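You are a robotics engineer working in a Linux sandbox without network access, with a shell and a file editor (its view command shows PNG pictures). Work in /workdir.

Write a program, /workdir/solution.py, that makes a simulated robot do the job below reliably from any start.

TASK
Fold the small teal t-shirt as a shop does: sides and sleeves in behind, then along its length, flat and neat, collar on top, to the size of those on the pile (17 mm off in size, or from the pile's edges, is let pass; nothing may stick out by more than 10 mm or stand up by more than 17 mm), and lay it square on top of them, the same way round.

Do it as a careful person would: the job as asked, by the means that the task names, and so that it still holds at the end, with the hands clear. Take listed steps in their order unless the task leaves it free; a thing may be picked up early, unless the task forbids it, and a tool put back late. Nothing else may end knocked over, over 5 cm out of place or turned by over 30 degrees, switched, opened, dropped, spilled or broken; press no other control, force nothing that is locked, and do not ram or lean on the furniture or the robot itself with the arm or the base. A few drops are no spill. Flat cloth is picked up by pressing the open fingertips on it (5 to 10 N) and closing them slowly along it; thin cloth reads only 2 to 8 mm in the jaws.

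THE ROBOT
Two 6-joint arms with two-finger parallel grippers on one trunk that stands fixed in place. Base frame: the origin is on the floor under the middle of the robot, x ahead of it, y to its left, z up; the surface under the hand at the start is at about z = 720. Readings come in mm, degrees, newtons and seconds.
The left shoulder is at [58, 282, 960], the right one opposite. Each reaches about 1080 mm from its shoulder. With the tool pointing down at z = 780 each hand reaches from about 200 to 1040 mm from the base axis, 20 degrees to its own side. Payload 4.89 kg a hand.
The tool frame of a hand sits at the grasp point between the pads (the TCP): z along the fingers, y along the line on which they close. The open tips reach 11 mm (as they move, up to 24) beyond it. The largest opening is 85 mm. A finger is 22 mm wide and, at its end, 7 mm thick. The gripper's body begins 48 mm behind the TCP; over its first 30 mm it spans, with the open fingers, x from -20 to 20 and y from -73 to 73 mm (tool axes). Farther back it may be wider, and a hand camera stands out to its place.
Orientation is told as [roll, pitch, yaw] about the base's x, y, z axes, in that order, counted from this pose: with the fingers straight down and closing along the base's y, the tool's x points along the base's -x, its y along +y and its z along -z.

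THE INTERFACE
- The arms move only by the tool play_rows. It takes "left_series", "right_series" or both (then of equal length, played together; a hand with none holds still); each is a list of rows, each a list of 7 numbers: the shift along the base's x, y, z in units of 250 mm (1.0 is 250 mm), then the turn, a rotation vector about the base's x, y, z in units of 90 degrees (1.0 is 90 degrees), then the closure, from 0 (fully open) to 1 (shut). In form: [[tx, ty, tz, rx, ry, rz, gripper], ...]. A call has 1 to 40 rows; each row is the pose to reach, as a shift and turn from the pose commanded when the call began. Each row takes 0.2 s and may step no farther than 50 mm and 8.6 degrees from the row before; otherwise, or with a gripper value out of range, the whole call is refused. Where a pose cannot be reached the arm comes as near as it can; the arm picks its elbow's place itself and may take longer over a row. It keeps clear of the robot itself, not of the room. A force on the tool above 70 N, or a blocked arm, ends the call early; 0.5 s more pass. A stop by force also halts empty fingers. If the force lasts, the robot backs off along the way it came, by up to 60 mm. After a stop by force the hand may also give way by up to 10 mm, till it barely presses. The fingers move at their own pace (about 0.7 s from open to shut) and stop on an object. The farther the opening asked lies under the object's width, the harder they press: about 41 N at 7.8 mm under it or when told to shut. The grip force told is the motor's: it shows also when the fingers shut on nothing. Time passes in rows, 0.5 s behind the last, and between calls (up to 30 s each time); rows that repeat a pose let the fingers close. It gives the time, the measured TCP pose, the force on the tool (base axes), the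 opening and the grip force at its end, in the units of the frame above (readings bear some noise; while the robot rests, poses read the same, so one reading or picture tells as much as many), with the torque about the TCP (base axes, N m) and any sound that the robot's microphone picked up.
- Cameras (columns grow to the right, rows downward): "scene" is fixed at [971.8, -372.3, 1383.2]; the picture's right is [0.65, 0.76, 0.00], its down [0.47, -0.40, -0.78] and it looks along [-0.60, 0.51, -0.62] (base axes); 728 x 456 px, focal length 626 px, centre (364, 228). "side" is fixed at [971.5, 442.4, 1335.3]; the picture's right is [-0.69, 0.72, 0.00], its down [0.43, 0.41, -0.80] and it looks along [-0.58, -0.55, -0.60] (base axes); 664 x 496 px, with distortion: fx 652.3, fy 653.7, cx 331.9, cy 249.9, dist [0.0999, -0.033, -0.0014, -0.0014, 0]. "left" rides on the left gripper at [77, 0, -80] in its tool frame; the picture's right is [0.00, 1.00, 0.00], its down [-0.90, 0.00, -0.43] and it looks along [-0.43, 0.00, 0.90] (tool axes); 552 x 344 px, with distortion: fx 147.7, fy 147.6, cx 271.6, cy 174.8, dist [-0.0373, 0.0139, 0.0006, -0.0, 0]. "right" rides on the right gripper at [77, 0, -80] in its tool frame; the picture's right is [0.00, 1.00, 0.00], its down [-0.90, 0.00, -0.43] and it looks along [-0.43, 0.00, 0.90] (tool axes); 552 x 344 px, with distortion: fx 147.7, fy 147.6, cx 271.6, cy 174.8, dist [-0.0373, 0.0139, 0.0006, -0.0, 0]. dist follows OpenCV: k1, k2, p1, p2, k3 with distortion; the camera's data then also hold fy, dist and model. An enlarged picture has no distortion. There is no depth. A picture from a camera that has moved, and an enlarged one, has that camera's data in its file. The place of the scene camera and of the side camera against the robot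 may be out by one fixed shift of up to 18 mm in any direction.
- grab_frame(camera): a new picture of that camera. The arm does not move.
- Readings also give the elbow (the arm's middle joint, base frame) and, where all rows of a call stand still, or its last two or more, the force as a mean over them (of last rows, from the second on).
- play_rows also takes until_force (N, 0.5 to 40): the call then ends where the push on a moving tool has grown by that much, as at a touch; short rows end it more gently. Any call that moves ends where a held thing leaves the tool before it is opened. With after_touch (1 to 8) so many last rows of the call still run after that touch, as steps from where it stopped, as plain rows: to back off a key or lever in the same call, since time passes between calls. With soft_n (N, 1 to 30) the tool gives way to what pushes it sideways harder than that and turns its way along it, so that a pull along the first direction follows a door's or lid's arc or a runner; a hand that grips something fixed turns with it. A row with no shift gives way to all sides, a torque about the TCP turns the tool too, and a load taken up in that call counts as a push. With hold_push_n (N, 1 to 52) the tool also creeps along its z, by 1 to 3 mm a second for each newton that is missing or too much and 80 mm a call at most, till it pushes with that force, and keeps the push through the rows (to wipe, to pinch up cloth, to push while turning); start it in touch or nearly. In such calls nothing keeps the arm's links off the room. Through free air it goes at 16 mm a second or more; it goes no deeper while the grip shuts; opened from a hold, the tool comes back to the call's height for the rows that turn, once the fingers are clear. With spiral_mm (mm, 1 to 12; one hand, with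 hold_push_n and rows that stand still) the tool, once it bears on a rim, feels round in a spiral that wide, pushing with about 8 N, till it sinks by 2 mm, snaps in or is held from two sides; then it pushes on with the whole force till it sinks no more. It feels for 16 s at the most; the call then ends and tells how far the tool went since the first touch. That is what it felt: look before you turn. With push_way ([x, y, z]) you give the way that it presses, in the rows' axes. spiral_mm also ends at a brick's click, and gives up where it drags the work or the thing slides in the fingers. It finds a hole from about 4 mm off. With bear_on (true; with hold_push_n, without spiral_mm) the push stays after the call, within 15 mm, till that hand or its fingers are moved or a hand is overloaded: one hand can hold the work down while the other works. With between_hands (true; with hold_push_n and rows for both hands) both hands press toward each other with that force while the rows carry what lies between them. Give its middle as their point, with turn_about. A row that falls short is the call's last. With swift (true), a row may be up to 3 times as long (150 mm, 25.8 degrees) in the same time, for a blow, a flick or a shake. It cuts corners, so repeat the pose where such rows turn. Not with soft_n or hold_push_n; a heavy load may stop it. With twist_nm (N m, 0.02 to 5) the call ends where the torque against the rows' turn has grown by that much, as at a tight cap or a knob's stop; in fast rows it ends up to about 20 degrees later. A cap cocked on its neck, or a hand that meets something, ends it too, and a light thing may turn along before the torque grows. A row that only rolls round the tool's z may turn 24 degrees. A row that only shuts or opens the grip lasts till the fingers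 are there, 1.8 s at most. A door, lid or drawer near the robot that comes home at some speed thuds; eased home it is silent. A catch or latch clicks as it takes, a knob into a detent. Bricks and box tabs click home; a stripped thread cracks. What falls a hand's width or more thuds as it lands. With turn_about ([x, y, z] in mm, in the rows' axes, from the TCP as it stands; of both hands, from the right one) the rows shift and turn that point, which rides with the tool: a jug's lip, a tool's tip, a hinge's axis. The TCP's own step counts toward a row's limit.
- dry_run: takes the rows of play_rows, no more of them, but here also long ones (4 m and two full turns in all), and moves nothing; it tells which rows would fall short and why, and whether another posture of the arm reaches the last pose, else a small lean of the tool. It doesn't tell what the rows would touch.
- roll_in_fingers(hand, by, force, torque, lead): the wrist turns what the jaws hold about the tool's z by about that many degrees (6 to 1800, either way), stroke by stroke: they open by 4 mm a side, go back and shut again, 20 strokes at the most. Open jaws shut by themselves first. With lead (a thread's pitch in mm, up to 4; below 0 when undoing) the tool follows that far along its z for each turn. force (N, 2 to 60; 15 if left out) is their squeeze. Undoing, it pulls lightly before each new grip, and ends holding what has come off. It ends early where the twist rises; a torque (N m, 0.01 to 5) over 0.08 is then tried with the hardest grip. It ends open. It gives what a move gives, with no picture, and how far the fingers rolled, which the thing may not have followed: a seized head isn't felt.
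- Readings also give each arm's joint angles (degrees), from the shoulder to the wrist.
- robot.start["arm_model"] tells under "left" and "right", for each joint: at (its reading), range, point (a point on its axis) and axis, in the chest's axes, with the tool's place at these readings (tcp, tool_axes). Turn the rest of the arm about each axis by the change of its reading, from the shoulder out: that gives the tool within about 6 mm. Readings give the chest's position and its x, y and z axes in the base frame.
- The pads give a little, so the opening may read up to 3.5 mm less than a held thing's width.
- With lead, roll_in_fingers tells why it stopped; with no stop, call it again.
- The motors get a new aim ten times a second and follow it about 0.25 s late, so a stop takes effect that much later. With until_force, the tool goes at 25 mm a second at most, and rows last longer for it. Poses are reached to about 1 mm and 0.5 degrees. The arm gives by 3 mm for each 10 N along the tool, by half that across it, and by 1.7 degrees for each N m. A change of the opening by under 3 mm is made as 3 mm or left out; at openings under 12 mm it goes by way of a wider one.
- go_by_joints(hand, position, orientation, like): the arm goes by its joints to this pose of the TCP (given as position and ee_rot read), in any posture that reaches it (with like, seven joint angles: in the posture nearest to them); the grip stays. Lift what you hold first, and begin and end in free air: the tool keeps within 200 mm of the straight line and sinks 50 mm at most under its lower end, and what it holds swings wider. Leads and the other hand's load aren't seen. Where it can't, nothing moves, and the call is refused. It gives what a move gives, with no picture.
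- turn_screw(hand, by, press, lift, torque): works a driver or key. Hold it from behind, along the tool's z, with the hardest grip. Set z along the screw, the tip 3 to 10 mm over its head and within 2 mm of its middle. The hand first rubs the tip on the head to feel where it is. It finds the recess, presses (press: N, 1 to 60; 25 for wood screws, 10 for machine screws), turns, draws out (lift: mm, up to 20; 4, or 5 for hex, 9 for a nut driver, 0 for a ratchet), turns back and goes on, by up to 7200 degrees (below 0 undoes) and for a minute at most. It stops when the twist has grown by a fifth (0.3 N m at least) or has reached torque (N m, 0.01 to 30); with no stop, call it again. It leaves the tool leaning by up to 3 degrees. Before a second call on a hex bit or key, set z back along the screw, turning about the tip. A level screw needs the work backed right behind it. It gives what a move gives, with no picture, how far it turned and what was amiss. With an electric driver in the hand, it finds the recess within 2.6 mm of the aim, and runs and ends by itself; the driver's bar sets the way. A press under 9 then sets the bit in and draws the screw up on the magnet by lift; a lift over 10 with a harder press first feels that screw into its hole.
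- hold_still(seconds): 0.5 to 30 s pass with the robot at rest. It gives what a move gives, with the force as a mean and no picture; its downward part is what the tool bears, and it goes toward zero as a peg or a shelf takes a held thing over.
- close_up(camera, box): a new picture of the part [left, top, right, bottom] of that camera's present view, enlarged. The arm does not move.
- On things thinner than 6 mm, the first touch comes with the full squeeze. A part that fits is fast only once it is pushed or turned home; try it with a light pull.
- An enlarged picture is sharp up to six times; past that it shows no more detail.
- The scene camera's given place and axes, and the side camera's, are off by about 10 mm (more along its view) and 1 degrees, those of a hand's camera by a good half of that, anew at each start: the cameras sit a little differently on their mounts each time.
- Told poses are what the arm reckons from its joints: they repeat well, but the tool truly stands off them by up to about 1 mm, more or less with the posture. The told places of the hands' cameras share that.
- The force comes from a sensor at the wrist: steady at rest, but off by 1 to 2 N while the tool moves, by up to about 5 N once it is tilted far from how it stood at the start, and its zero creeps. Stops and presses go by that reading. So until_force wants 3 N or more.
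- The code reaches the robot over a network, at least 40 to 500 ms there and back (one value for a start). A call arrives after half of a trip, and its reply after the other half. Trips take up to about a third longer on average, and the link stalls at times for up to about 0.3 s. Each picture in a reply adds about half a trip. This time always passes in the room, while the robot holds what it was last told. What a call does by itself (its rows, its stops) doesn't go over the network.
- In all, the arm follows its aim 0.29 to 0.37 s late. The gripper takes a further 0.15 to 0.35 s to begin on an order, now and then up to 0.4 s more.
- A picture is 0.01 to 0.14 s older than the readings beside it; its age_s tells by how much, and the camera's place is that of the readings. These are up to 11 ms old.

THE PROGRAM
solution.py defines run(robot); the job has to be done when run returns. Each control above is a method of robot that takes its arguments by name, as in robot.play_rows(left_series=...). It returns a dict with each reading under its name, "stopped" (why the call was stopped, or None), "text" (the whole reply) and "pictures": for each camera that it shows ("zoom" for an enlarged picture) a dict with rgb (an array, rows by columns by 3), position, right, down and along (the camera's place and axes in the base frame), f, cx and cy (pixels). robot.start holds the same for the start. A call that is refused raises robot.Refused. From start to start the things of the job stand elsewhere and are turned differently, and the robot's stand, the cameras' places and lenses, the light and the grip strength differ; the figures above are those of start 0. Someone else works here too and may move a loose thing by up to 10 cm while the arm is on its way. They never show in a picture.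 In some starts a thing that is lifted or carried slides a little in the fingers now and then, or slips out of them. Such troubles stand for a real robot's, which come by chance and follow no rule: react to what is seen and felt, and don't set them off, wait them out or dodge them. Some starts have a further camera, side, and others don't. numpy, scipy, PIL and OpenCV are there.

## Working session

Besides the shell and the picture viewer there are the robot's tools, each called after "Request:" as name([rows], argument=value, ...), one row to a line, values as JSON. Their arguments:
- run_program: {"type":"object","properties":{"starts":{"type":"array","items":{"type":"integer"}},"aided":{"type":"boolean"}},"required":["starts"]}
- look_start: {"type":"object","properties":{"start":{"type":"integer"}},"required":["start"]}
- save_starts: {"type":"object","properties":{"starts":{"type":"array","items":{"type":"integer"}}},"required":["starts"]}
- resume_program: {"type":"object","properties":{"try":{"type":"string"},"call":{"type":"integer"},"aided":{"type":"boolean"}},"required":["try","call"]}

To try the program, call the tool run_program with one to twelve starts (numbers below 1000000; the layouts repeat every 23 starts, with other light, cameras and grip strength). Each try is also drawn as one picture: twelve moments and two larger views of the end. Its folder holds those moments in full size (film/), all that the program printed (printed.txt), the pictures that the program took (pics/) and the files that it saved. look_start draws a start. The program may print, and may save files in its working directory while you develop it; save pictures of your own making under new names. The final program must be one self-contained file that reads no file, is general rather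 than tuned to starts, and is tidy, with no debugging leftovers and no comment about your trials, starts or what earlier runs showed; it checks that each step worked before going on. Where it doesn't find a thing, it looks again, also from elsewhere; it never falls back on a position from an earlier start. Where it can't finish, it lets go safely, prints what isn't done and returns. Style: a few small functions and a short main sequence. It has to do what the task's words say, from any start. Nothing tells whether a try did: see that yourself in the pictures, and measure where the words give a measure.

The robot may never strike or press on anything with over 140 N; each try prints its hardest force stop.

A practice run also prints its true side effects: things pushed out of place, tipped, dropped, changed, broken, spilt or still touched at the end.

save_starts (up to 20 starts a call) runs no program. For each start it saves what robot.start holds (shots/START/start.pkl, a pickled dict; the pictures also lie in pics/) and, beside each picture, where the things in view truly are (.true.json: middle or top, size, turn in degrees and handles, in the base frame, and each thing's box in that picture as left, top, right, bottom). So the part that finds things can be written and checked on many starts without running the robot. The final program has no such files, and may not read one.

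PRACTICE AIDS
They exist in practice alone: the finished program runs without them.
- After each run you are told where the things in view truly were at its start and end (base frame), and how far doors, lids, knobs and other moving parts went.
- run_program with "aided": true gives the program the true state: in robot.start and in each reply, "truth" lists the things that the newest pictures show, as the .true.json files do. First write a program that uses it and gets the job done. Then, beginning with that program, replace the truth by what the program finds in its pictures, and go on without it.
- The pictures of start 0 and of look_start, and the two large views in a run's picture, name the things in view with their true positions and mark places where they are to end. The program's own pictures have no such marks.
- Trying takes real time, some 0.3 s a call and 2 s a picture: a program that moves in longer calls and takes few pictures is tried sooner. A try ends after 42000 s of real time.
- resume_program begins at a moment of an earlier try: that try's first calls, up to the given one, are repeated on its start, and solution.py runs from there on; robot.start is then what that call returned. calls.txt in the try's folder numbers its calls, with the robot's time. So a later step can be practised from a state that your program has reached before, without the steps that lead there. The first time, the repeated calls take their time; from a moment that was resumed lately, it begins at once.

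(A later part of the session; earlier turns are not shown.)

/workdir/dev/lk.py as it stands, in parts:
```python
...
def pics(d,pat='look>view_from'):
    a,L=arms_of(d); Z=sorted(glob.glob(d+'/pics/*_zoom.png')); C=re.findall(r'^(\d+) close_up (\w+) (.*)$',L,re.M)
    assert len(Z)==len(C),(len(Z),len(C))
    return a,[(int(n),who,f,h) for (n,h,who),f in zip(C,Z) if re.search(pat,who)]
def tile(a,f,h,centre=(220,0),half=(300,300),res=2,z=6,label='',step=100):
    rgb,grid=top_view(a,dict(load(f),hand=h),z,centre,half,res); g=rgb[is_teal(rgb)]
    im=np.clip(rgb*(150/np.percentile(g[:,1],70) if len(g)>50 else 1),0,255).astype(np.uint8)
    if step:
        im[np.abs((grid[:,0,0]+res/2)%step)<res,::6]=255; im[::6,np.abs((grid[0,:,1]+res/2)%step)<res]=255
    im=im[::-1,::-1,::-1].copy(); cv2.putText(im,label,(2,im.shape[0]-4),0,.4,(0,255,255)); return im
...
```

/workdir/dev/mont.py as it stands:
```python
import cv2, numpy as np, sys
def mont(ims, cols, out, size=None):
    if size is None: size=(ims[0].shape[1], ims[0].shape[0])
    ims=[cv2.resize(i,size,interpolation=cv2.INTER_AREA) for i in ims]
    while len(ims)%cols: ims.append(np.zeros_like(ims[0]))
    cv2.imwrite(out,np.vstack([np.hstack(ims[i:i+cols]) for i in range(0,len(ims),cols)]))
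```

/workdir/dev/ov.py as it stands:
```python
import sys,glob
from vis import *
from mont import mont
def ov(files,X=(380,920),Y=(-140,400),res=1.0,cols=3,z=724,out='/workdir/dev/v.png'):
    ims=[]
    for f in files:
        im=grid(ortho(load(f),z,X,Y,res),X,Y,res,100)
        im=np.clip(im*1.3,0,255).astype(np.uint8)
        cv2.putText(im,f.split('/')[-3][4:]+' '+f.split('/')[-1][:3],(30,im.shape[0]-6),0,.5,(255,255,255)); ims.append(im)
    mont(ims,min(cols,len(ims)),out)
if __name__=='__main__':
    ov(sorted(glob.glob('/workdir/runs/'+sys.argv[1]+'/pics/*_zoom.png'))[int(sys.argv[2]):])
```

View /workdir/dev/v2.png

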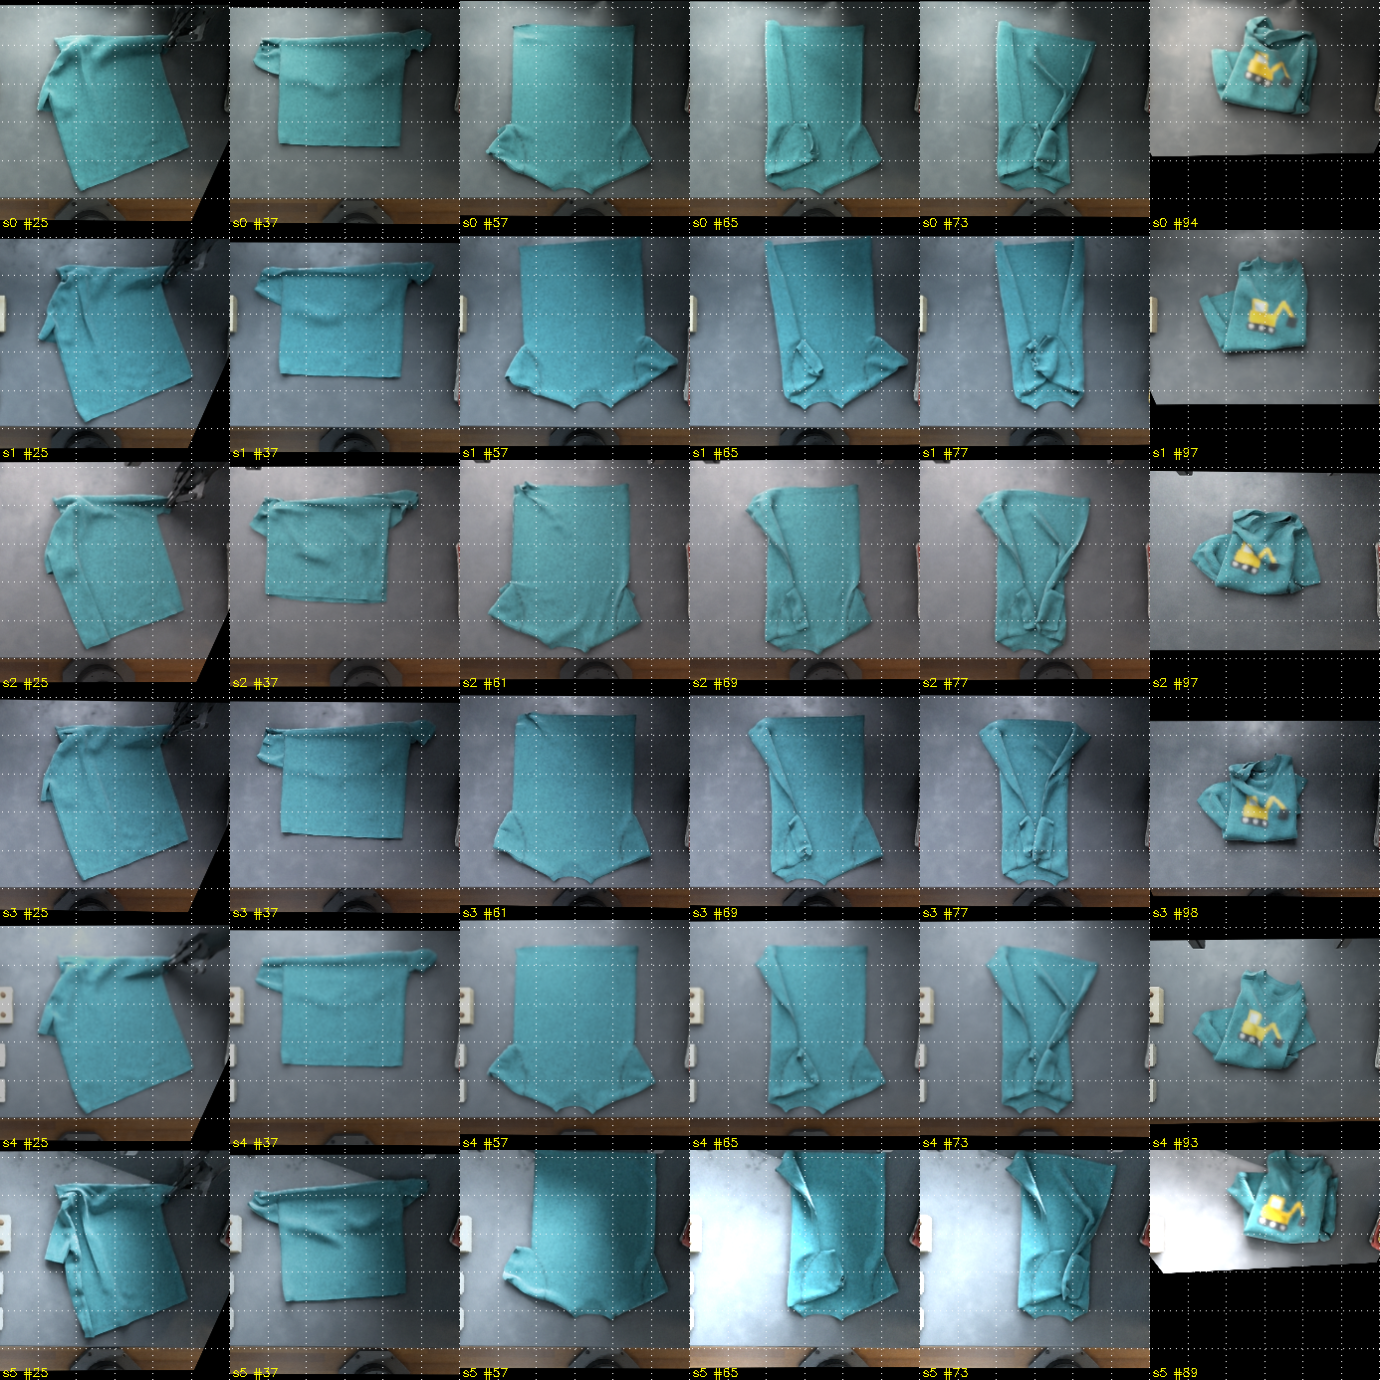

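View /workdir/dev/v.png

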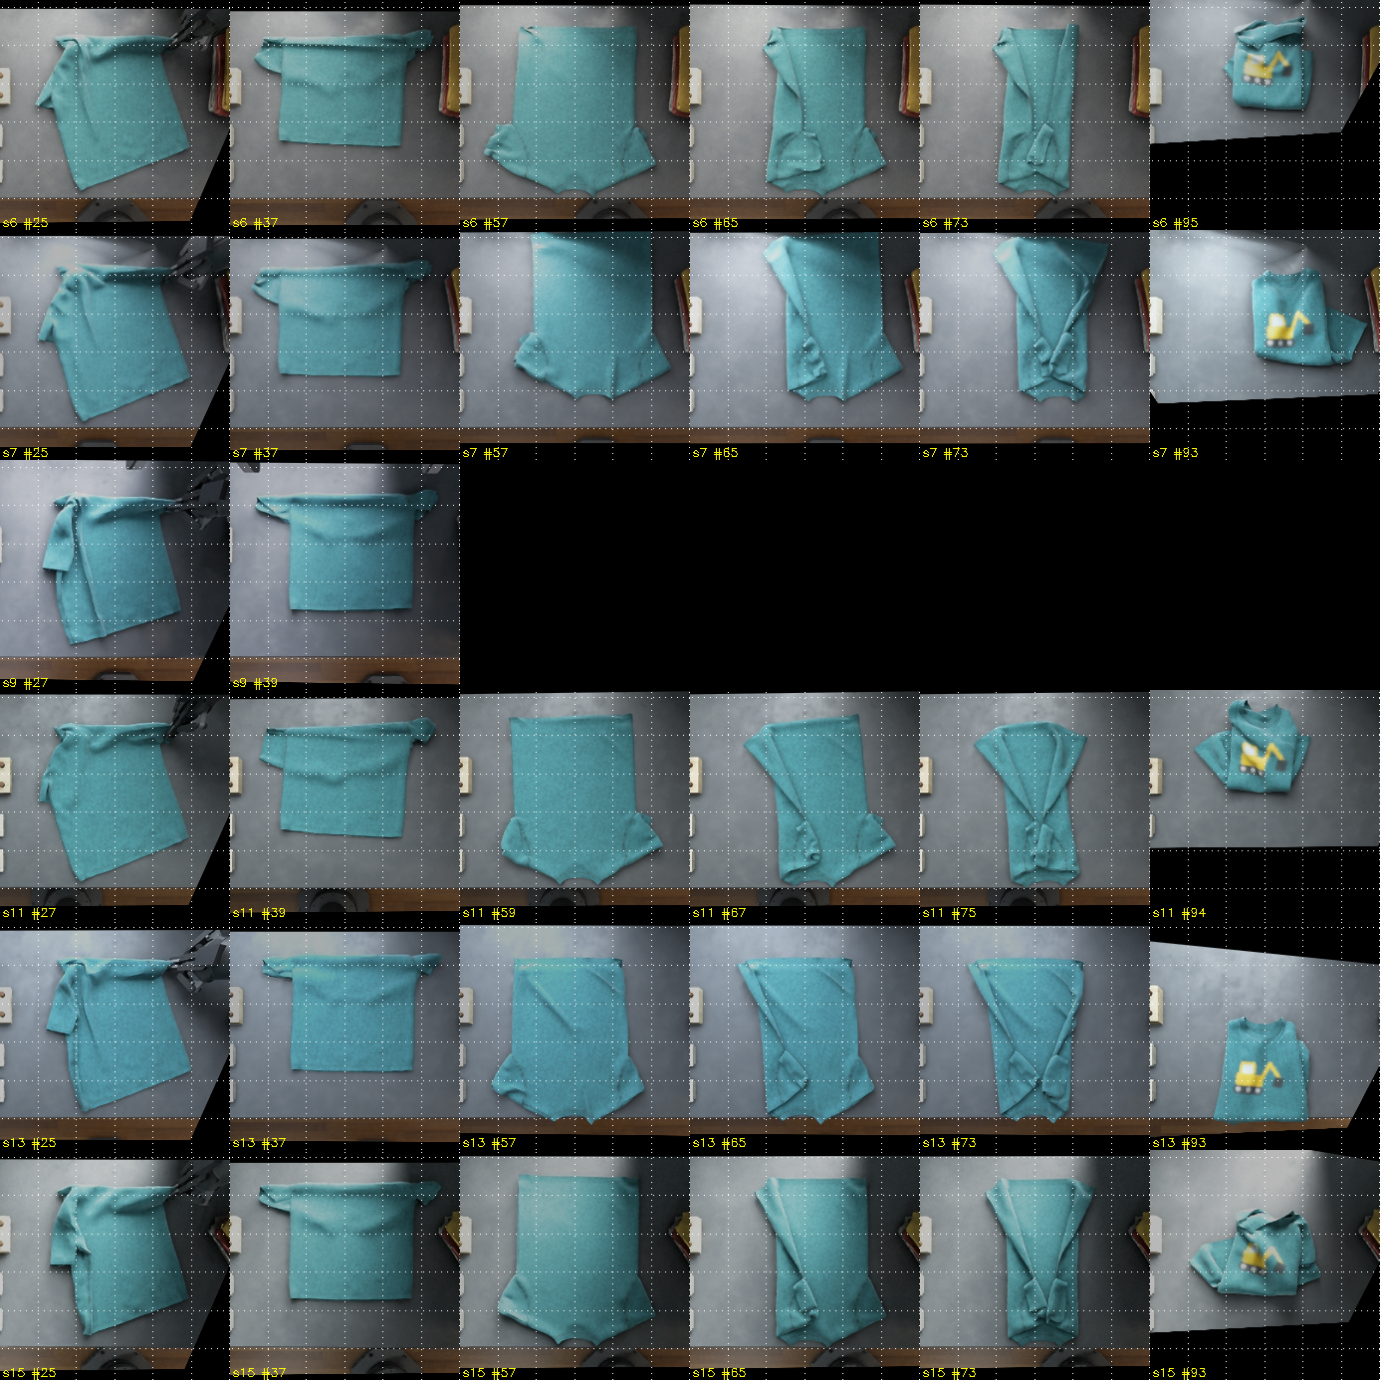

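```bash
cd /workdir/runs; cut -c1-175 014_start0/log.txt | grep -v 'seen_closely$' | sed -n '3,200p' | sed 's/\[\[//;s/\]\]//;s/, / /g' | grep -v -e 'close_up' -e 'seen_closely' | tail -n +18; for s in 1 2 3 4 5 6 7 9 11 13 15; do grep -o '^[0-9]* \[[0-9]*s t=[0-9.]*' 014_start$s/log.txt | tail -1; done | tr '\n' ' '
```

```text
      T -19 -158 194] [16 33 105] [11 80 287] [0 -101 446 neck [6 99 444] open 0.16 top 1202.0
19 [948s t=39.2] open_up>hang_and_lay l[0 142 450 -90 0 0] F[0.7 -2.2 0.2] w4.0 r[-1 -143 450 90 0 0] F[0.3 1.8 -0.5] w4.8 stopped in row 9 (left hand): the force on the tool 
      T 0 -166 191] [34 78 105] [10 117 288] [0 -134 447 neck [3 126 446] open 0.11 top 1201.0
20 grab_frame side open_up>hang_and_lay>_spy_can>_shot
      T -7 -163 190] [33 73 105] [13 120 288] [0 -133 446 neck [3 126 446] open 0.11 top 1201.0
21 dry every row is in reach
      T -4 -165 190] [28 78 105] [10 119 288] [0 -133 446 neck [3 126 446] open 0.11 top 1201.0
22 [1595s t=45.0] open_up>hang_and_lay l[400 138 8 -90 -15 0] F[-0.7 -1.6 0.0] w4.0 r[401 -138 9 90 -13 1] F[0.5 1.5 0.2] w4.3  
      T 137 -197 3] [19 90 6] [232 123 1] [400 -129 5 neck [402 123 4] open 0.74 top 759.0
   = hang_and_lay 0
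23 [1802s t=47.3] open_up>let_go l[430 138 78 -90 -15 0] F[-0.2 0.0 -0.3] w43.9  
      T 137 -198 3] [19 90 7] [232 123 1] [400 -128 4 neck [405 103 2] open 0.75 top 759.0
24 [2025s t=51.2] open_up>look>view_from l[230 168 385 0 0 0] F[0.2 0.2 0.3] w85.2  
      T 137 -198 3] [19 90 7] [232 123 1] [400 -129 4 neck [405 103 2] open 0.75 top 759.0
      T 137 -198 3] [19 90 7] [232 123 1] [400 -129 5 neck [405 103 2] open 0.75 top 759.0
26 [2137s t=54.2] open_up>pinch l[246 193 111 0 0 0] F[0.7 -0.3 1.1] w40.4  
28 [2220s t=56.5] open_up>pinch l[246 191 2 0 0 0] F[0.2 0.2 1.4] w40.4  
      T 137 -198 3] [19 90 7] [232 124 1] [400 -129 5 neck [405 103 2] open 0.75 top 759.0
29 [2350s t=59.0] open_up>pinch l[246 191 17 0 0 0] F[0.3 0.1 -0.6] w3.6  
      T 137 -190 3] [23 97 7] [232 142 1] [400 -129 4 neck [405 104 2] open 0.75 top 759.0
30 [2709s t=62.9] open_up>lay_out>hang_and_lay l[0 166 450 -90 0 0] F[0.4 0.2 -0.1] w3.1 r[1 -164 450 90 0 0] F[0.7 0.4 -0.5] w4.3  
      T -34 -134 178] [-18 172 192] [-28 195 412] [1 -156 446 neck [35 -3 305] open 0.19 top 1201.0
31 [3013s t=65.9] open_up>lay_out>hang_and_lay l[0 211 450 -90 0 0] F[0.5 -1.5 -0.8] w3.1 r[1 -210 450 90 0 0] F[0.1 1.2 0.0] w4.3 stopped in row 11 (right hand): the force on
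      T -8 -135 193] [-16 165 199] [-12 234 401] [1 -201 446 neck [22 -6 348] open 0.13 top 1201.0
32 grab_frame side open_up>lay_out>hang_and_lay>_spy_can>_shot
      T -6 -134 193] [-13 166 199] [-12 234 401] [1 -200 446 neck [18 -6 347] open 0.13 top 1202.0
33 dry every row is in reach
      T -7 -134 193] [-15 166 199] [-12 234 401] [1 -200 446 neck [18 -6 347] open 0.13 top 1202.0
34 [3437s t=71.8] open_up>lay_out>hang_and_lay l[400 206 8 -90 -15 0] F[-0.7 -0.6 0.9] w3.1 r[400 -206 9 90 -15 0] F[-0.3 1.1 0.7] w4.3  
      T 137 -147 5] [142 170 9] [353 234 1] [400 -197 5 neck [297 -12 2] open 0.66 top 759.0
   = hang_and_lay 0
35 [3558s t=74.2] open_up>lay_out>let_go l[430 206 78 -90 -15 0] F[0.0 -0.8 -0.5] w43.6 r[430 -206 79 90 -11 2] F[0.2 -0.1 -0.3] w44.4  
      T 137 -147 4] [143 170 9] [351 232 1] [403 -200 1 neck [297 -12 2] open 0.68 top 746.0
36 [3576s t=78.1] look>view_from l[219 0 385 0 0 0] F[0.1 0.5 0.7] w85.2 r[250 -320 300 0 0 0] F[0.2 0.3 0.1] w85.2  
   = hem_corners {'left': ([144. 168.]) 'right': ([ 138. -144.])}
38 [3597s t=82.3] turn_by_hem>pinch l[250 320 300 0 0 0] F[-0.2 -0.1 -0.5] w85.2 r[146 153 111 89 0 0] F[0.2 -0.4 0.4] w31.9  
40 [3653s t=84.6] turn_by_hem>pinch r[145 152 2 89 0 0] F[0.2 0.1 2.1] w31.9  
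      T 137 -147 4] [144 172 7] [351 232 1] [403 -200 1 neck [297 -12 2] open 0.68 top 746.0
41 [3763s t=86.8] turn_by_hem>pinch r[145 152 17 89 0 0] F[1.0 -0.4 -0.2] w1.6  
      T 136 -151 4] [145 169 24] [344 237 1] [402 -199 1 neck [290 -9 2] open 0.69 top 748.0
42 [3887s t=90.3] turn_by_hem r[367 -129 120 4 0 0] F[0.1 0.4 0.0] w1.6  
      T 136 -150 7] [386 -127 127] [289 161 21] [402 -199 1 neck [290 -10 2] open 0.4 top 851.0
43 [3999s t=94.0] turn_by_hem>view_from l[138 -144 150 90 0 0] F[0.0 0.1 0.6] w31.9  
      T 136 -150 7] [386 -127 126] [289 161 20] [402 -199 1 neck [290 -10 2] open 0.4 top 851.0
      T 136 -150 7] [386 -126 126] [289 161 20] [402 -199 1 neck [290 -10 2] open 0.4 top 851.0
45 [4058s t=95.9] turn_by_hem>pinch l[141 -134 111 89 0 0] F[0.3 0.4 0.9] w31.9  
47 [4139s t=98.4] turn_by_hem>pinch l[138 -134 3 89 0 0] F[-1.1 0.7 3.6] w31.9  
      T 137 -151 6] [386 -126 126] [289 161 20] [402 -199 1 neck [290 -10 2] open 0.4 top 851.0
48 [4325s t=100.5] turn_by_hem>pinch l[138 -134 17 89 0 0] F[0.5 -0.2 -0.5] w1.9  
      T 137 -148 23] [386 -126 126] [291 162 19] [397 -201 1 neck [285 -12 1] open 0.4 top 851.0
49 [4534s t=106.8] turn_by_hem l[252 -16 450 -90 0 0] F[0.1 0.0 -0.3] w1.9 r[252 -246 450 -90 0 0] F[0.6 0.1 -0.6] w1.6  
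      T 252 0 455] [252 -266 456] [277 -303 93] [291 -22 98 neck [239 -135 24] open 0.17 top 1180.0
50 [4615s t=110.0] turn_by_hem>lay_out>hang_and_lay l[1 120 450 -90 0 0] F[0.3 -0.1 -0.4] w1.9 r[1 -121 450 -90 0 0] F[0.4 -0.3 -0.1] w1.6  
      T 0 136 456] [1 -140 456] [27 -169 91] [60 129 103 neck [-4 -3 25] open 0.17 top 1180.0
51 [4675s t=112.6] turn_by_hem>lay_out>hang_and_lay l[1 153 450 -90 0 0] F[-0.3 -2.5 -0.3] w1.9 r[1 -154 450 -90 0 0] F[0.0 2.0 -0.5] w1.6 stopped in row 9 (left hand): the fo
      T 0 170 456] [1 -173 456] [55 -137 98] [46 147 101 neck [-3 -8 35] open 0.12 top 1180.0
52 grab_frame side turn_by_hem>lay_out>hang_and_lay>_spy_can>_shot
      T 0 170 456] [1 -173 456] [53 -133 97] [39 153 100 neck [-7 -8 35] open 0.12 top 1180.0
53 dry every row is in reach
      T 0 170 456] [1 -173 456] [54 -134 97] [40 148 100 neck [-5 -8 35] open 0.12 top 1180.0
54 [4835s t=118.9] turn_by_hem>lay_out>hang_and_lay l[440 150 8 -90 -15 0] F[0.4 -2.1 0.2] w1.9 r[441 -150 8 -90 -7 4] F[-0.1 2.1 0.0] w1.6  
      T 441 166 14] [441 -169 12] [82 -175 7] [111 218 13 neck [26 0 2] open 0.92 top 748.0
   = hang_and_lay 0
55 [4878s t=122.5] turn_by_hem>lay_out>let_go l[469 150 78 -90 -10 -1] F[-0.3 -0.8 0.6] w43.6 r[469 -149 78 -90 -1 6] F[0.8 -0.4 0.0] w43.9  
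      T 447 162 10] [451 -160 4] [83 -175 7] [112 218 13 neck [26 0 2] open 0.93 top 748.0
56 [4888s t=126.4] look>view_from l[239 1 385 0 0 0] F[0.3 -0.5 0.2] w85.2 r[250 -319 300 0 0 0] F[0.7 -0.3 0.1] w85.2  
   = body_box Box(centre=([238.29   2.43]) axis=([-1.  0.]) length=(444.6339221229807) width=(318.29142438795265))
58 [4897s t=129.7] fold_side>pinch l[124 223 112 0 0 0] F[0.0 0.2 0.0] w31.6 r[249 -320 300 0 0 0] F[0.2 -0.1 0.0] w85.2  
60 [4922s t=132.0] fold_side>pinch l[125 221 2 0 0 0] F[0.3 0.5 4.4] w31.6  
      T 447 162 10] [451 -160 4] [83 -175 7] [116 223 8 neck [26 0 2] open 0.93 top 744.0
61 [4980s t=134.1] fold_side>pinch l[125 221 17 0 0 0] F[0.0 0.7 -0.2] w2.4  
      T 448 162 10] [451 -159 4] [83 -175 7] [117 222 24 neck [28 2 2] open 0.94 top 747.0
62 [5051s t=136.7] fold_side>turn_over l[107 -16 14 -8 1 20] F[0.2 -0.5 1.4] w2.4  
      T 451 71 7] [451 -158 4] [83 -176 7] [99 -17 21 neck [27 1 2] open 0.73 top 755.0
63 [5096s t=139.0] fold_side>turn_over>let_go l[106 -45 84 -8 1 20] F[-0.2 -0.8 -0.4] w36.4  
      T 451 71 7] [451 -158 4] [83 -176 7] [104 -28 19 neck [27 1 2] open 0.74 top 748.0
64 [5103s t=141.7] look>view_from l[239 1 385 0 0 0] F[-0.3 0.2 0.0] w85.2 r[249 -320 300 0 0 0] F[0.1 0.0 0.2] w85.2  
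66 [5116s t=144.9] fold_side>pinch l[248 321 300 0 0 0] F[-0.4 -0.1 0.3] w85.2 r[99 -192 112 0 0 0] F[0.5 -1.0 0.4] w32.4  
68 [5142s t=147.3] fold_side>pinch r[100 -190 4 0 0 0] F[1.1 -0.5 4.6] w32.4  
      T 451 71 7] [451 -158 4] [81 -176 1] [104 -28 19 neck [27 1 2] open 0.74 top 748.0
69 [5208s t=149.4] fold_side>pinch r[99 -190 18 0 0 0] F[0.8 -0.3 0.1] w3.1  
      T 449 70 7] [453 -158 4] [81 -184 6] [106 -34 18 neck [28 -7 2] open 0.74 top 748.0
70 [5275s t=151.8] fold_side>turn_over r[87 -5 20 8 1 -20] F[-0.4 -1.0 0.5] w3.1  
      T 447 63 6] [404 -163 6] [74 -23 13] [106 -27 14 neck [27 -6 2] open 0.56 top 756.0
71 [5324s t=154.1] fold_side>turn_over>let_go r[85 25 91 8 1 -20] F[-0.3 -0.4 0.4] w36.0  
      T 447 63 6] [405 -164 3] [72 -28 15] [107 -32 14 neck [27 -6 2] open 0.57 top 756.0
72 [5336s t=157.6] look>view_from l[239 1 385 0 0 0] F[0.1 -0.5 0.5] w85.2 r[249 -320 300 0 0 0] F[0.2 0.0 0.0] w85.2  
74 [5352s t=161.9] fold_length>pinch l[45 86 112 -98 -1 -6] F[0.3 0.6 0.5] w32.4 r[33 -71 111 82 1 6] F[0.7 -0.8 0.2] w31.9  
77 [5392s t=164.8] fold_length>pinch l[43 86 2 -98 -1 -6] F[0.6 0.2 4.0] w32.4 r[24 -69 2 82 1 6] F[0.7 -0.3 2.9] w31.9  
      T 447 63 6] [405 -164 3] [72 -28 15] [107 -32 14 neck [27 -7 2] open 0.58 top 756.0
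78 [5506s t=167.1] fold_length>pinch l[43 87 17 -98 -1 -6] F[-0.5 0.1 0.0] w0.0 r[25 -69 18 82 1 6] F[0.3 -0.5 -0.1] w0.0  
      T 435 70 7] [400 -157 5] [61 -27 15] [96 -30 13 neck [15 -7 2] open 0.58 top 756.0
79 [5524s t=169.4] fold_length>pinch l[44 86 111 -98 -1 -6] F[0.0 0.0 -0.5] w31.9 r[33 -71 112 82 1 6] F[-0.1 -0.1 0.3] w31.9  
82 [5570s t=172.2] fold_length>pinch l[29 88 2 -98 -1 -6] F[0.0 0.8 4.2] w37.2 r[17 -69 3 82 1 6] F[0.1 -1.1 4.9] w36.8  
83 [5682s t=174.5] fold_length>pinch l[29 89 16 -98 -1 -6] F[-0.2 0.1 0.1] w0.0 r[16 -68 17 82 1 6] F[0.8 -0.4 -0.4] w1.2  
      T 420 68 7] [383 -159 5] [46 -25 16] [81 -29 13 neck [1 -7 2] open 0.57 top 756.0
84 [5742s t=176.2] fold_length>pinch l[45 87 111 -98 -1 -6] F[-0.4 0.3 0.8] w31.9  
86 [5869s t=178.6] fold_length>pinch l[50 85 2 -98 -1 -6] F[-0.1 0.6 4.5] w42.0  
87 [6277s t=184.9] fold_length>pinch l[50 86 16 -98 -1 -6] F[0.5 0.5 -0.6] w5.2  
      T 406 79 7] [381 -150 5] [42 -26 15] [74 -25 12 neck [1 -3 6] open 0.57 top 757.0
88 [6339s t=186.2] fold_length l[18 90 16 -98 -1 -6] F[1.1 -0.2 -0.1] w5.2 r[-15 -64 18 82 1 6] F[0.6 -0.3 0.3] w1.2  
      T 373 97 7] [358 -131 6] [12 -22 16] [44 -20 11 neck [-29 0 1] open 0.57 top 757.0
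89 [6543s t=190.4] fold_length>turn_over l[439 32 20 -98 -12 -4] F[0.0 0.2 0.0] w3.6 r[430 -125 21 82 -9 9] F[0.6 -0.6 0.7] w1.2  
      T 386 102 5] [373 -131 2] [248 -103 17] [407 -43 3 neck [410 -59 24] open 0.33 top 768.0
90 [6624s t=192.7] fold_length>turn_over>let_go l[469 28 89 -98 -5 -7] F[0.1 0.0 -0.3] w35.5 r[459 -129 89 82 -3 12] F[0.7 -0.7 0.0] w36.0  
      T 386 102 5] [373 -131 2] [247 -102 17] [405 -42 3 neck [414 -59 16] open 0.34 top 768.0
   = fold_length (([339.58 -16.85]) ([ 0.99 -0.14]))
91 [6636s t=196.6] find_pile_again>view_from l[249 321 299 0 0 0] F[-0.1 -1.1 0.3] w85.2 r[316 -331 380 0 0 0] F[0.6 0.3 0.2] w85.2  
   = find_pile_again Box(centre=([ 317.38 -381.06]) axis=([ 0.99 -0.11]) length=(228.7432200682927) width=(187.34672326893082))
93 [6649s t=200.0] look>view_from l[248 321 300 0 0 0] F[0.4 0.3 0.3] w85.2 r[339 -16 300 0 3 2] F[0.1 -0.9 0.4] w85.2  
95 [6659s t=202.8] stack>pinch l[249 321 300 0 0 0] F[0.2 0.2 0.5] w85.2 r[273 -109 111 -30 0 0] F[0.4 -0.3 0.8] w45.6  
97 [6704s t=205.1] stack>pinch r[272 -111 7 -30 0 0] F[0.2 1.0 11.7] w46.8  
      T 386 102 5] [372 -131 2] [244 -103 7] [404 -42 1 neck [413 -61 15] open 0.34 top 762.0
98 [6796s t=207.4] stack>pinch r[270 -113 17 -30 0 0] F[0.0 -0.4 -0.3] w1.6  
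      T 381 92 5] [364 -143 2] [238 -113 10] [398 -52 1 neck [407 -73 16] open 0.35 top 762.0
99 [6942s t=212.8] stack r[296 -478 82 -6 -2 -16] F[-0.5 0.4 0.6] w1.6  
      T 334 -77 5] [380 -299 7] [274 -458 74] [389 -217 1 neck [424 -286 9] open 0.39 top 808.0
101 [7011s t=214.9] _run_code>stack r[295 -478 68 -6 -2 -16] F[0.3 0.5 1.6] w1.6  
      T 334 -77 5] [380 -299 7] [273 -459 63] [389 -217 1 neck [424 -286 9] open 0.39 top 807.0
102 [7094s t=217.3] stack>let_go r[294 -496 138 -6 -2 -16] F[0.4 -0.3 0.0] w36.4  
      T 335 -77 5] [380 -299 7] [278 -453 63] [389 -217 1 neck [423 -288 6] open 0.39 top 808.0
103 [7112s t=219.9] look>view_from l[249 321 300 0 0 0] F[0.2 0.3 0.3] w85.2 r[316 -331 360 0 0 0] F[0.4 -0.3 0.3] w85.2  
106 [7096s t=204.3 106 [7157s t=207.6 107 [7314s t=217.7 102 [7687s t=240.3 98 [7552s t=229.8 104 [7166s t=215.8 102 [7275s t=205.9 51 [4396s t=104.2 103 [7095s t=203.0 102 [6888s t=200.7 102 [7461s t=217.6 
```

```bash
cd /workdir/runs; grep -v close_up 014_start9/log.txt | tail -32 | cut -c1-220 | head -16; echo; grep -n -e short -e Failed 014_start*/log.txt | grep -v ' dry ' | cut -c1-260; grep -h 'stack' 014_start1/log.txt | cut -c1-220
```

```text
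44 [3754s t=91.1] turn_by_hem r[360 -150 119 6 14 9] F[0.2 -0.2 -0.6] w1.6  
      T [[126, -178, 5], [373, -149, 122], [317, 159, 15], [399, -219, 1]] neck [310, -6, 2] open 0.42 top 849.0
45 [3912s t=94.7] turn_by_hem>view_from l[132 -174 150 90 0 0] F[-0.2 0.2 -0.4] w32.4  
      T [[126, -178, 5], [374, -149, 123], [317, 159, 15], [399, -219, 1]] neck [310, -6, 2] open 0.42 top 850.0
47 [3971s t=96.2] turn_by_hem>pinch l[130 -158 112 90 0 0] F[0.1 -0.5 -0.1] w32.4  
      T [[126, -178, 5], [374, -149, 122], [317, 159, 15], [399, -219, 1]] neck [310, -6, 2] open 0.42 top 849.0
      T [[126, -178, 5], [374, -149, 123], [317, 159, 15], [399, -219, 1]] neck [310, -6, 2] open 0.42 top 850.0
   = seen_closely Grip(edge=([ 123.81, -159.04]), outward=([-1.  , -0.01]), yaw=90, lean=(0, 0))
49 [4047s t=98.2] turn_by_hem>pinch l[127 -159 3 90 0 0] F[-0.7 -0.2 4.2] w32.4  
      T [[126, -177, 7], [374, -149, 123], [317, 159, 15], [399, -219, 1]] neck [310, -6, 2] open 0.42 top 850.0
50 [4122s t=100.1] turn_by_hem>pinch l[126 -158 17 90 0 0] F[-0.3 0.2 -0.8] w1.6  
      T [[125, -174, 15], [374, -149, 123], [320, 160, 16], [391, -222, 1]] neck [305, -8, 2] open 0.42 top 850.0
51 [4396s t=104.2] turn_by_hem l[152 -99 324 -19 0 0] F[0.2 -0.2 -0.3] w0.0 r[335 -211 323 -31 15 9] F[0.0 -0.4 -0.5] w1.6 stopped in row 17 (left hand): the held thing left the tool; 
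      T [[321, -127, 56], [347, -217, 323], [421, -75, 14], [158, -263, 1]] neck [299, -72, 2] open 0.28 top 1053.0
Traceback (most recent call last):
  File "solution.py", line 833, in run

014_start13/log.txt:77:43 [3904s t=88.0] turn_by_hem>view_from l[132 -162 155 87 0 0] F[0.0 0.2 0.1] w32.5  ['left hand out of reach, approached as far as the arm can: row 13 (row 13: the arm would meet the other arm; short by 17.0 mm and 3.0 degrees)']
014_start9/log.txt:109:    raise Failed('the cloth slipped or the arm was stopped')
014_start9/log.txt:110:<run_path>.Failed: the cloth slipped or the arm was stopped
98 [6591s t=188.6] stack>pinch l[249 321 301 0 0 0] F[-0.8 0.5 0.0] w84.8 r[331 -98 110 12 0 0] F[1.0 0.8 0.3] w46.4  
99 close_up right stack>pinch>seen_closely
100 [6635s t=190.5] stack>pinch r[333 -100 6 12 0 1] F[-0.7 1.5 12.7] w47.6  
101 [6727s t=192.4] stack>pinch r[332 -101 16 12 0 0] F[1.2 1.1 0.4] w4.0  
102 [6928s t=198.2] stack r[144 -473 80 -6 -2 -16] F[0.0 0.3 1.5] w3.6  
103 close_up right _run_code>stack
104 [7004s t=199.8] _run_code>stack r[144 -473 72 -6 -2 -16] F[0.3 -0.3 1.7] w3.6 stopped in row 4 (right hand): the force on the tool changed 
105 [7088s t=202.0] stack>let_go r[142 -492 142 -6 -2 -16] F[-0.6 -0.9 0.3] w35.6  
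```

```bash
cd /workdir/dev; python3 - <<'E'
from lk import *
ims=[]
for s in (1,4,13):
    a,P=pics(f'../runs/014_start{s}')
    for i in (4,5,6): ims.append(tile(a,P[i][2],P[i][3],(250,0),(270,190),0.9,label=f's{s}',step=0)[:600] if i<6 else tile(a,P[i][2],P[i][3],(280 if s!=13 else 160,0),(189,133),0.63,z=15,label=f's{s}',step=0))
mont(ims,5,'v.png',(340,480))
E
cd ../runs; for s in 0 1 2 3 4 5 6 7 11 13 15; do echo "s$s:" $(grep -E 'pinch ' 014_start$s/log.txt | grep -E '\[[-0-9]+ [-0-9]+ (15|16|17|18|19|20) ' | sed -E 's/^[0-9]+ \[[^]]*\] ([a-z_>]*)>pinch/\1/; s/[lr]\[[^]]*\] F\[[^]]*\]//g; s/open_up>//; s/fold_//;s/turn_by_//'); done; grep -B3 -A1 'stopped' 014_start1/log.txt | tail -12 | cut -c1-250;  tail -4 014_start1/log.txt | cut -c1-250
```

```text
s0: take_heap w4.0 w4.8 open_up w3.6 hem w1.6 hem w1.9 side w2.4 side w3.1 length w0.0 w0.0 length w0.0 w1.2 length w5.2 stack w1.6
s1: take_heap w5.2 w5.2 open_up w4.4 hem w1.6 hem w2.0 side w2.9 side w2.9 length w0.0 w2.0 length w0.0 length w2.9 stack w4.0
s2: take_heap w4.4 w6.8 open_up w2.9 hem w2.5 hem w0.0 hem w2.9 side w3.2 side w2.9 length w0.0 w2.1 length w0.0 length w4.4 stack w4.4
s3: take_heap w4.8 w4.1 open_up w2.4 hem w1.7 hem w0.0 hem w2.7 side w4.1 side w3.1 length w0.0 w0.0 length w0.0 w1.7 length w5.1 stack w4.4
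s4: take_heap w5.1 w4.4 open_up w4.1 hem w1.7 hem w2.0 side w4.1 side w2.7 length w0.0 w1.7 length w0.0 length w2.7 stack w2.0
s5: take_heap w4.0 w4.4 open_up w2.4 hem w1.6 hem w2.0 side w3.2 side w2.8 length w0.0 w1.6 length w1.6 stack w3.2
s6: take_heap w4.0 w6.8 open_up w4.8 hem w1.9 hem w2.4 side w3.1 side w3.1 length w0.0 w0.0 length w0.0 w0.0 length w3.1 w4.8 stack w3.6
s7: take_heap w4.5 w6.4 open_up w4.5 hem w1.9 hem w1.9 side w3.8 side w2.9 length w1.6 w0.0 length w0.0 length w1.3 stack w3.8
s11: take_heap w5.5 w5.2 open_up w2.3 hem w2.0 hem w2.9 side w4.9 side w3.2 length w0.0 w2.0 length w0.0 length w4.9 stack w3.5
s13: take_heap w3.8 w4.9 open_up w2.8 hem w1.8 hem w2.1 side w2.8 side w2.8 length w0.3 w2.1 length w0.0 length w1.8 stack w5.2
s15: take_heap w4.3 w5.5 open_up w3.6 hem w1.9 hem w1.9 side w4.1 side w2.4 length w0.0 w1.9 length w0.0 length w5.5 stack w7.7
--
66 [5130s t=135.5] fold_side>pinch l[249 321 300 0 0 0] F[-1.3 -0.2 0.6] w85.2 r[176 -263 111 3 0 0] F[0.6 0.4 0.5] w32.0  
67 close_up right fold_side>pinch>seen_closely
   = seen_closely Grip(edge=([ 175.88, -268.21]), outward=([ 0.07, -1.  ]), yaw=0, lean=(0, 0))
68 [5139s t=137.0] fold_side>pinch r[176 -261 55 3 0 -1] F[-0.2 1.9 3.9] w32.0 stopped in row 4 (right hand): the force on the tool passed  
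69 [5152s t=138.9] fold_side>pinch r[176 -261 70 3 0 -1] F[0.2 0.5 0.2] w0.0  
--
102 [6928s t=198.2] stack r[144 -473 80 -6 -2 -16] F[0.0 0.3 1.5] w3.6  
      T [[82, -178, 15], [217, -332, 13], [148, -353, 66], [187, -276, 17]] neck [193, -387, 67] open 0.28 top 831.0
103 close_up right _run_code>stack
104 [7004s t=199.8] _run_code>stack r[144 -473 72 -6 -2 -16] F[0.3 -0.3 1.7] w3.6 stopped in row 4 (right hand): the force on the tool changed 
      T [[82, -178, 15], [217, -332, 13], [148, -354, 67], [187, -276, 17]] neck [195, -389, 66] open 0.28 top 829.0
105 [7088s t=202.0] stack>let_go r[142 -492 142 -6 -2 -16] F[-0.6 -0.9 0.3] w35.6  
      T [[78, -178, 17], [217, -331, 13], [146, -343, 67], [187, -277, 14]] neck [202, -384, 65] open 0.29 top 831.0
106 [7096s t=204.3] look>view_from l[249 321 301 0 0 0] F[-0.4 -0.4 -0.3] w84.8 r[165 -317 359 0 0 0] F[-0.1 -0.8 -0.4] w85.2  
107 close_up right look>view_from
```

View /workdir/dev/v.png

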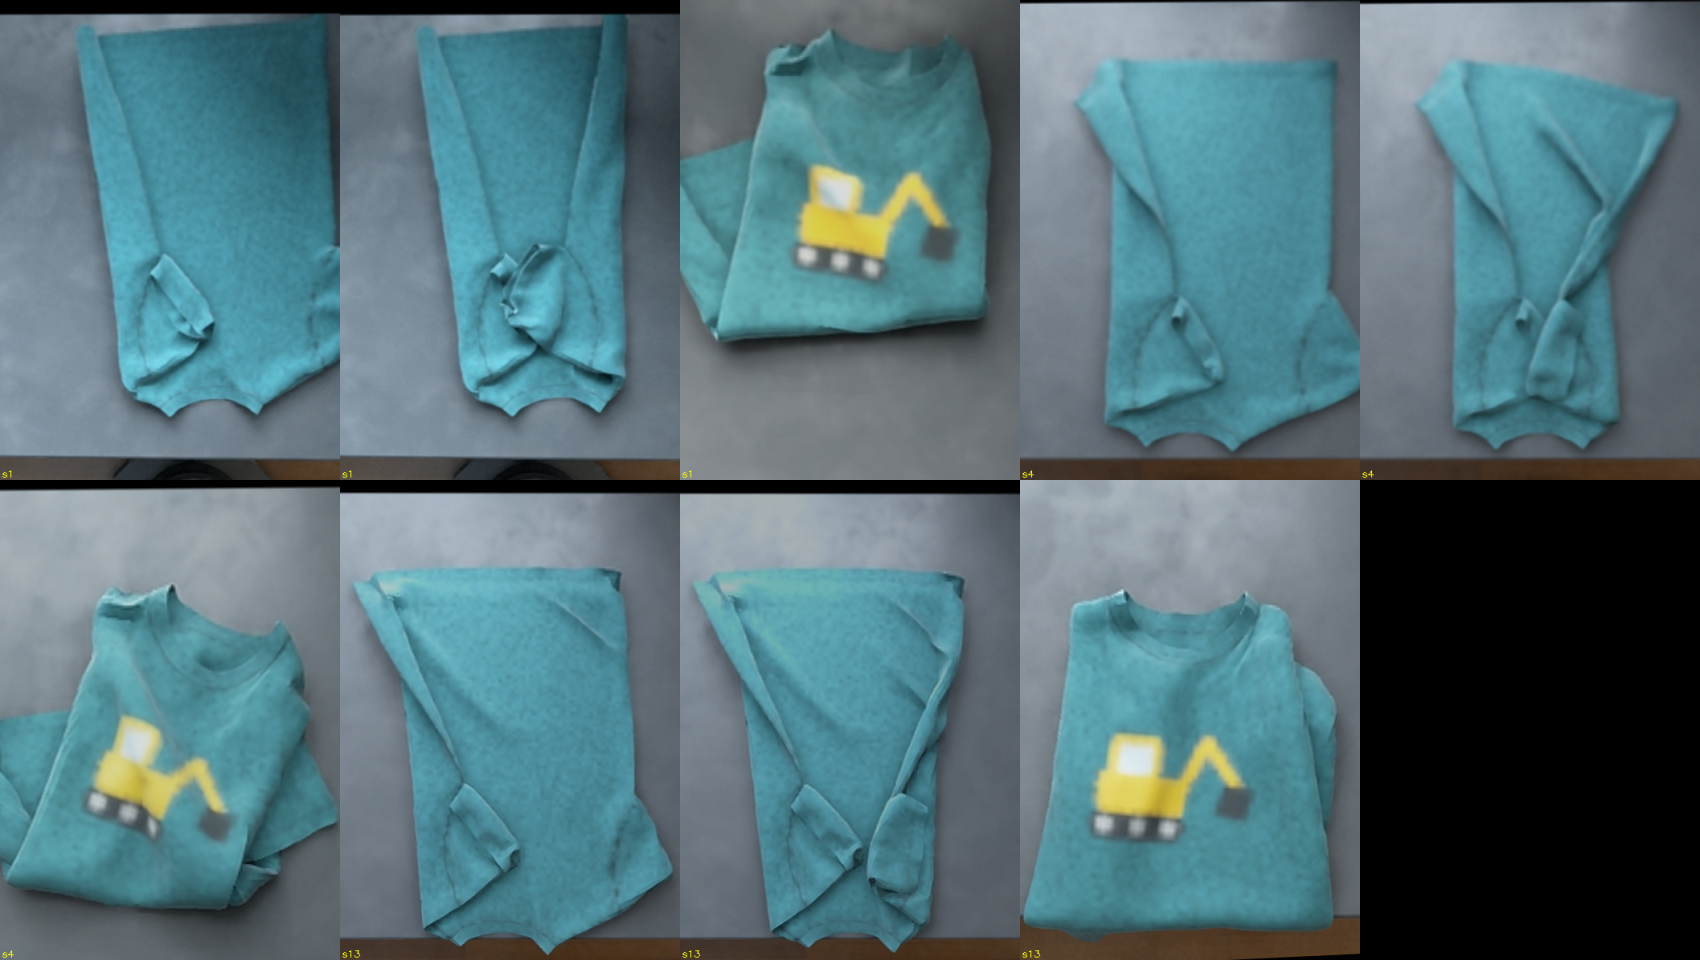

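```bash
cd /workdir/dev; ls ../runs/009_start0/pics ../runs/010_start0/pics ../runs/011_start0/pics | grep zoom.png | tr '\n' ' '; python3 -c "
from ov import *
ov(sorted(glob.glob('/workdir/runs/009_start0/pics/*_zoom.png'))+sorted(glob.glob('/workdir/runs/010_start0/pics/*_zoom.png')),res=1.6,cols=5)"; sed -n '/^def run/,$p' ../runs/010_start0/solution.py | head -40
```

```text
019_zoom.png 029_zoom.png 041_zoom.png 051_zoom.png 062_zoom.png 020_zoom.png 029_zoom.png 045_zoom.png 055_zoom.png 066_zoom.png 080_zoom.png 020_zoom.png 028_zoom.png 040_zoom.png def run(robot):
    b=Bot(robot)
    fold(b,'left',(450,268),(0,1),(450,166),(0,1),40,10,tag='Lhem')
    look(b)
    fold(b,'left',(728,349),(0.49,-0.87),(728,98),(0.49,0.87),95,12,tag='Lsleeve')
    fold(b,'right',(450,-31),(0,1),(450,80),(0,1),40,10,tag='Rhem')
    look(b)
    fold(b,'left',(745,-86),(0,1),(735,150),(0,1),95,18,tag='Rsleeve')
    look(b)
    fold(b,'left',(434,123),(1,0),(800,123),(1,0),150,24,w=36,tilt=15,tag='length',pref=-90)
    look(b)
    x=622
    down(b,'right',(x+14,123),90,50,0,'carry')
    b.way({'right':[(None,None,1),([x+30,123,830],),([x+110,123,1010],lean('right',[x+110,123,1010],rz(90))),([700,0,1060],rz(45))]},step=35,tag='lift')
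    b.pic('side'); b.pic('scene')
    c=np.array([754,-290.]); a=np.array([np.cos(np.radians(-7)),np.sin(np.radians(-7))])
    P=lambda s,z:[*(c+a*s),z]
    W=lambda s,z:(P(s,z),lean('right',P(s,z),rz(-97)))
    b.way({'right':[W(150,1060)]},tag='turn'); b.pic('right')
    b.way({'right':[W(170,980),W(100,890),W(0,835),W(-105,812)]},step=30,tag='lay'); b.pic('side')
    b.way({'right':[(None,None,.55),W(-125,840),W(-125,900),([740,-290,1080],rz(0),0),()]},tag='open')
    b.pic('right',[156,30,396,200]); b.pic('side')
```

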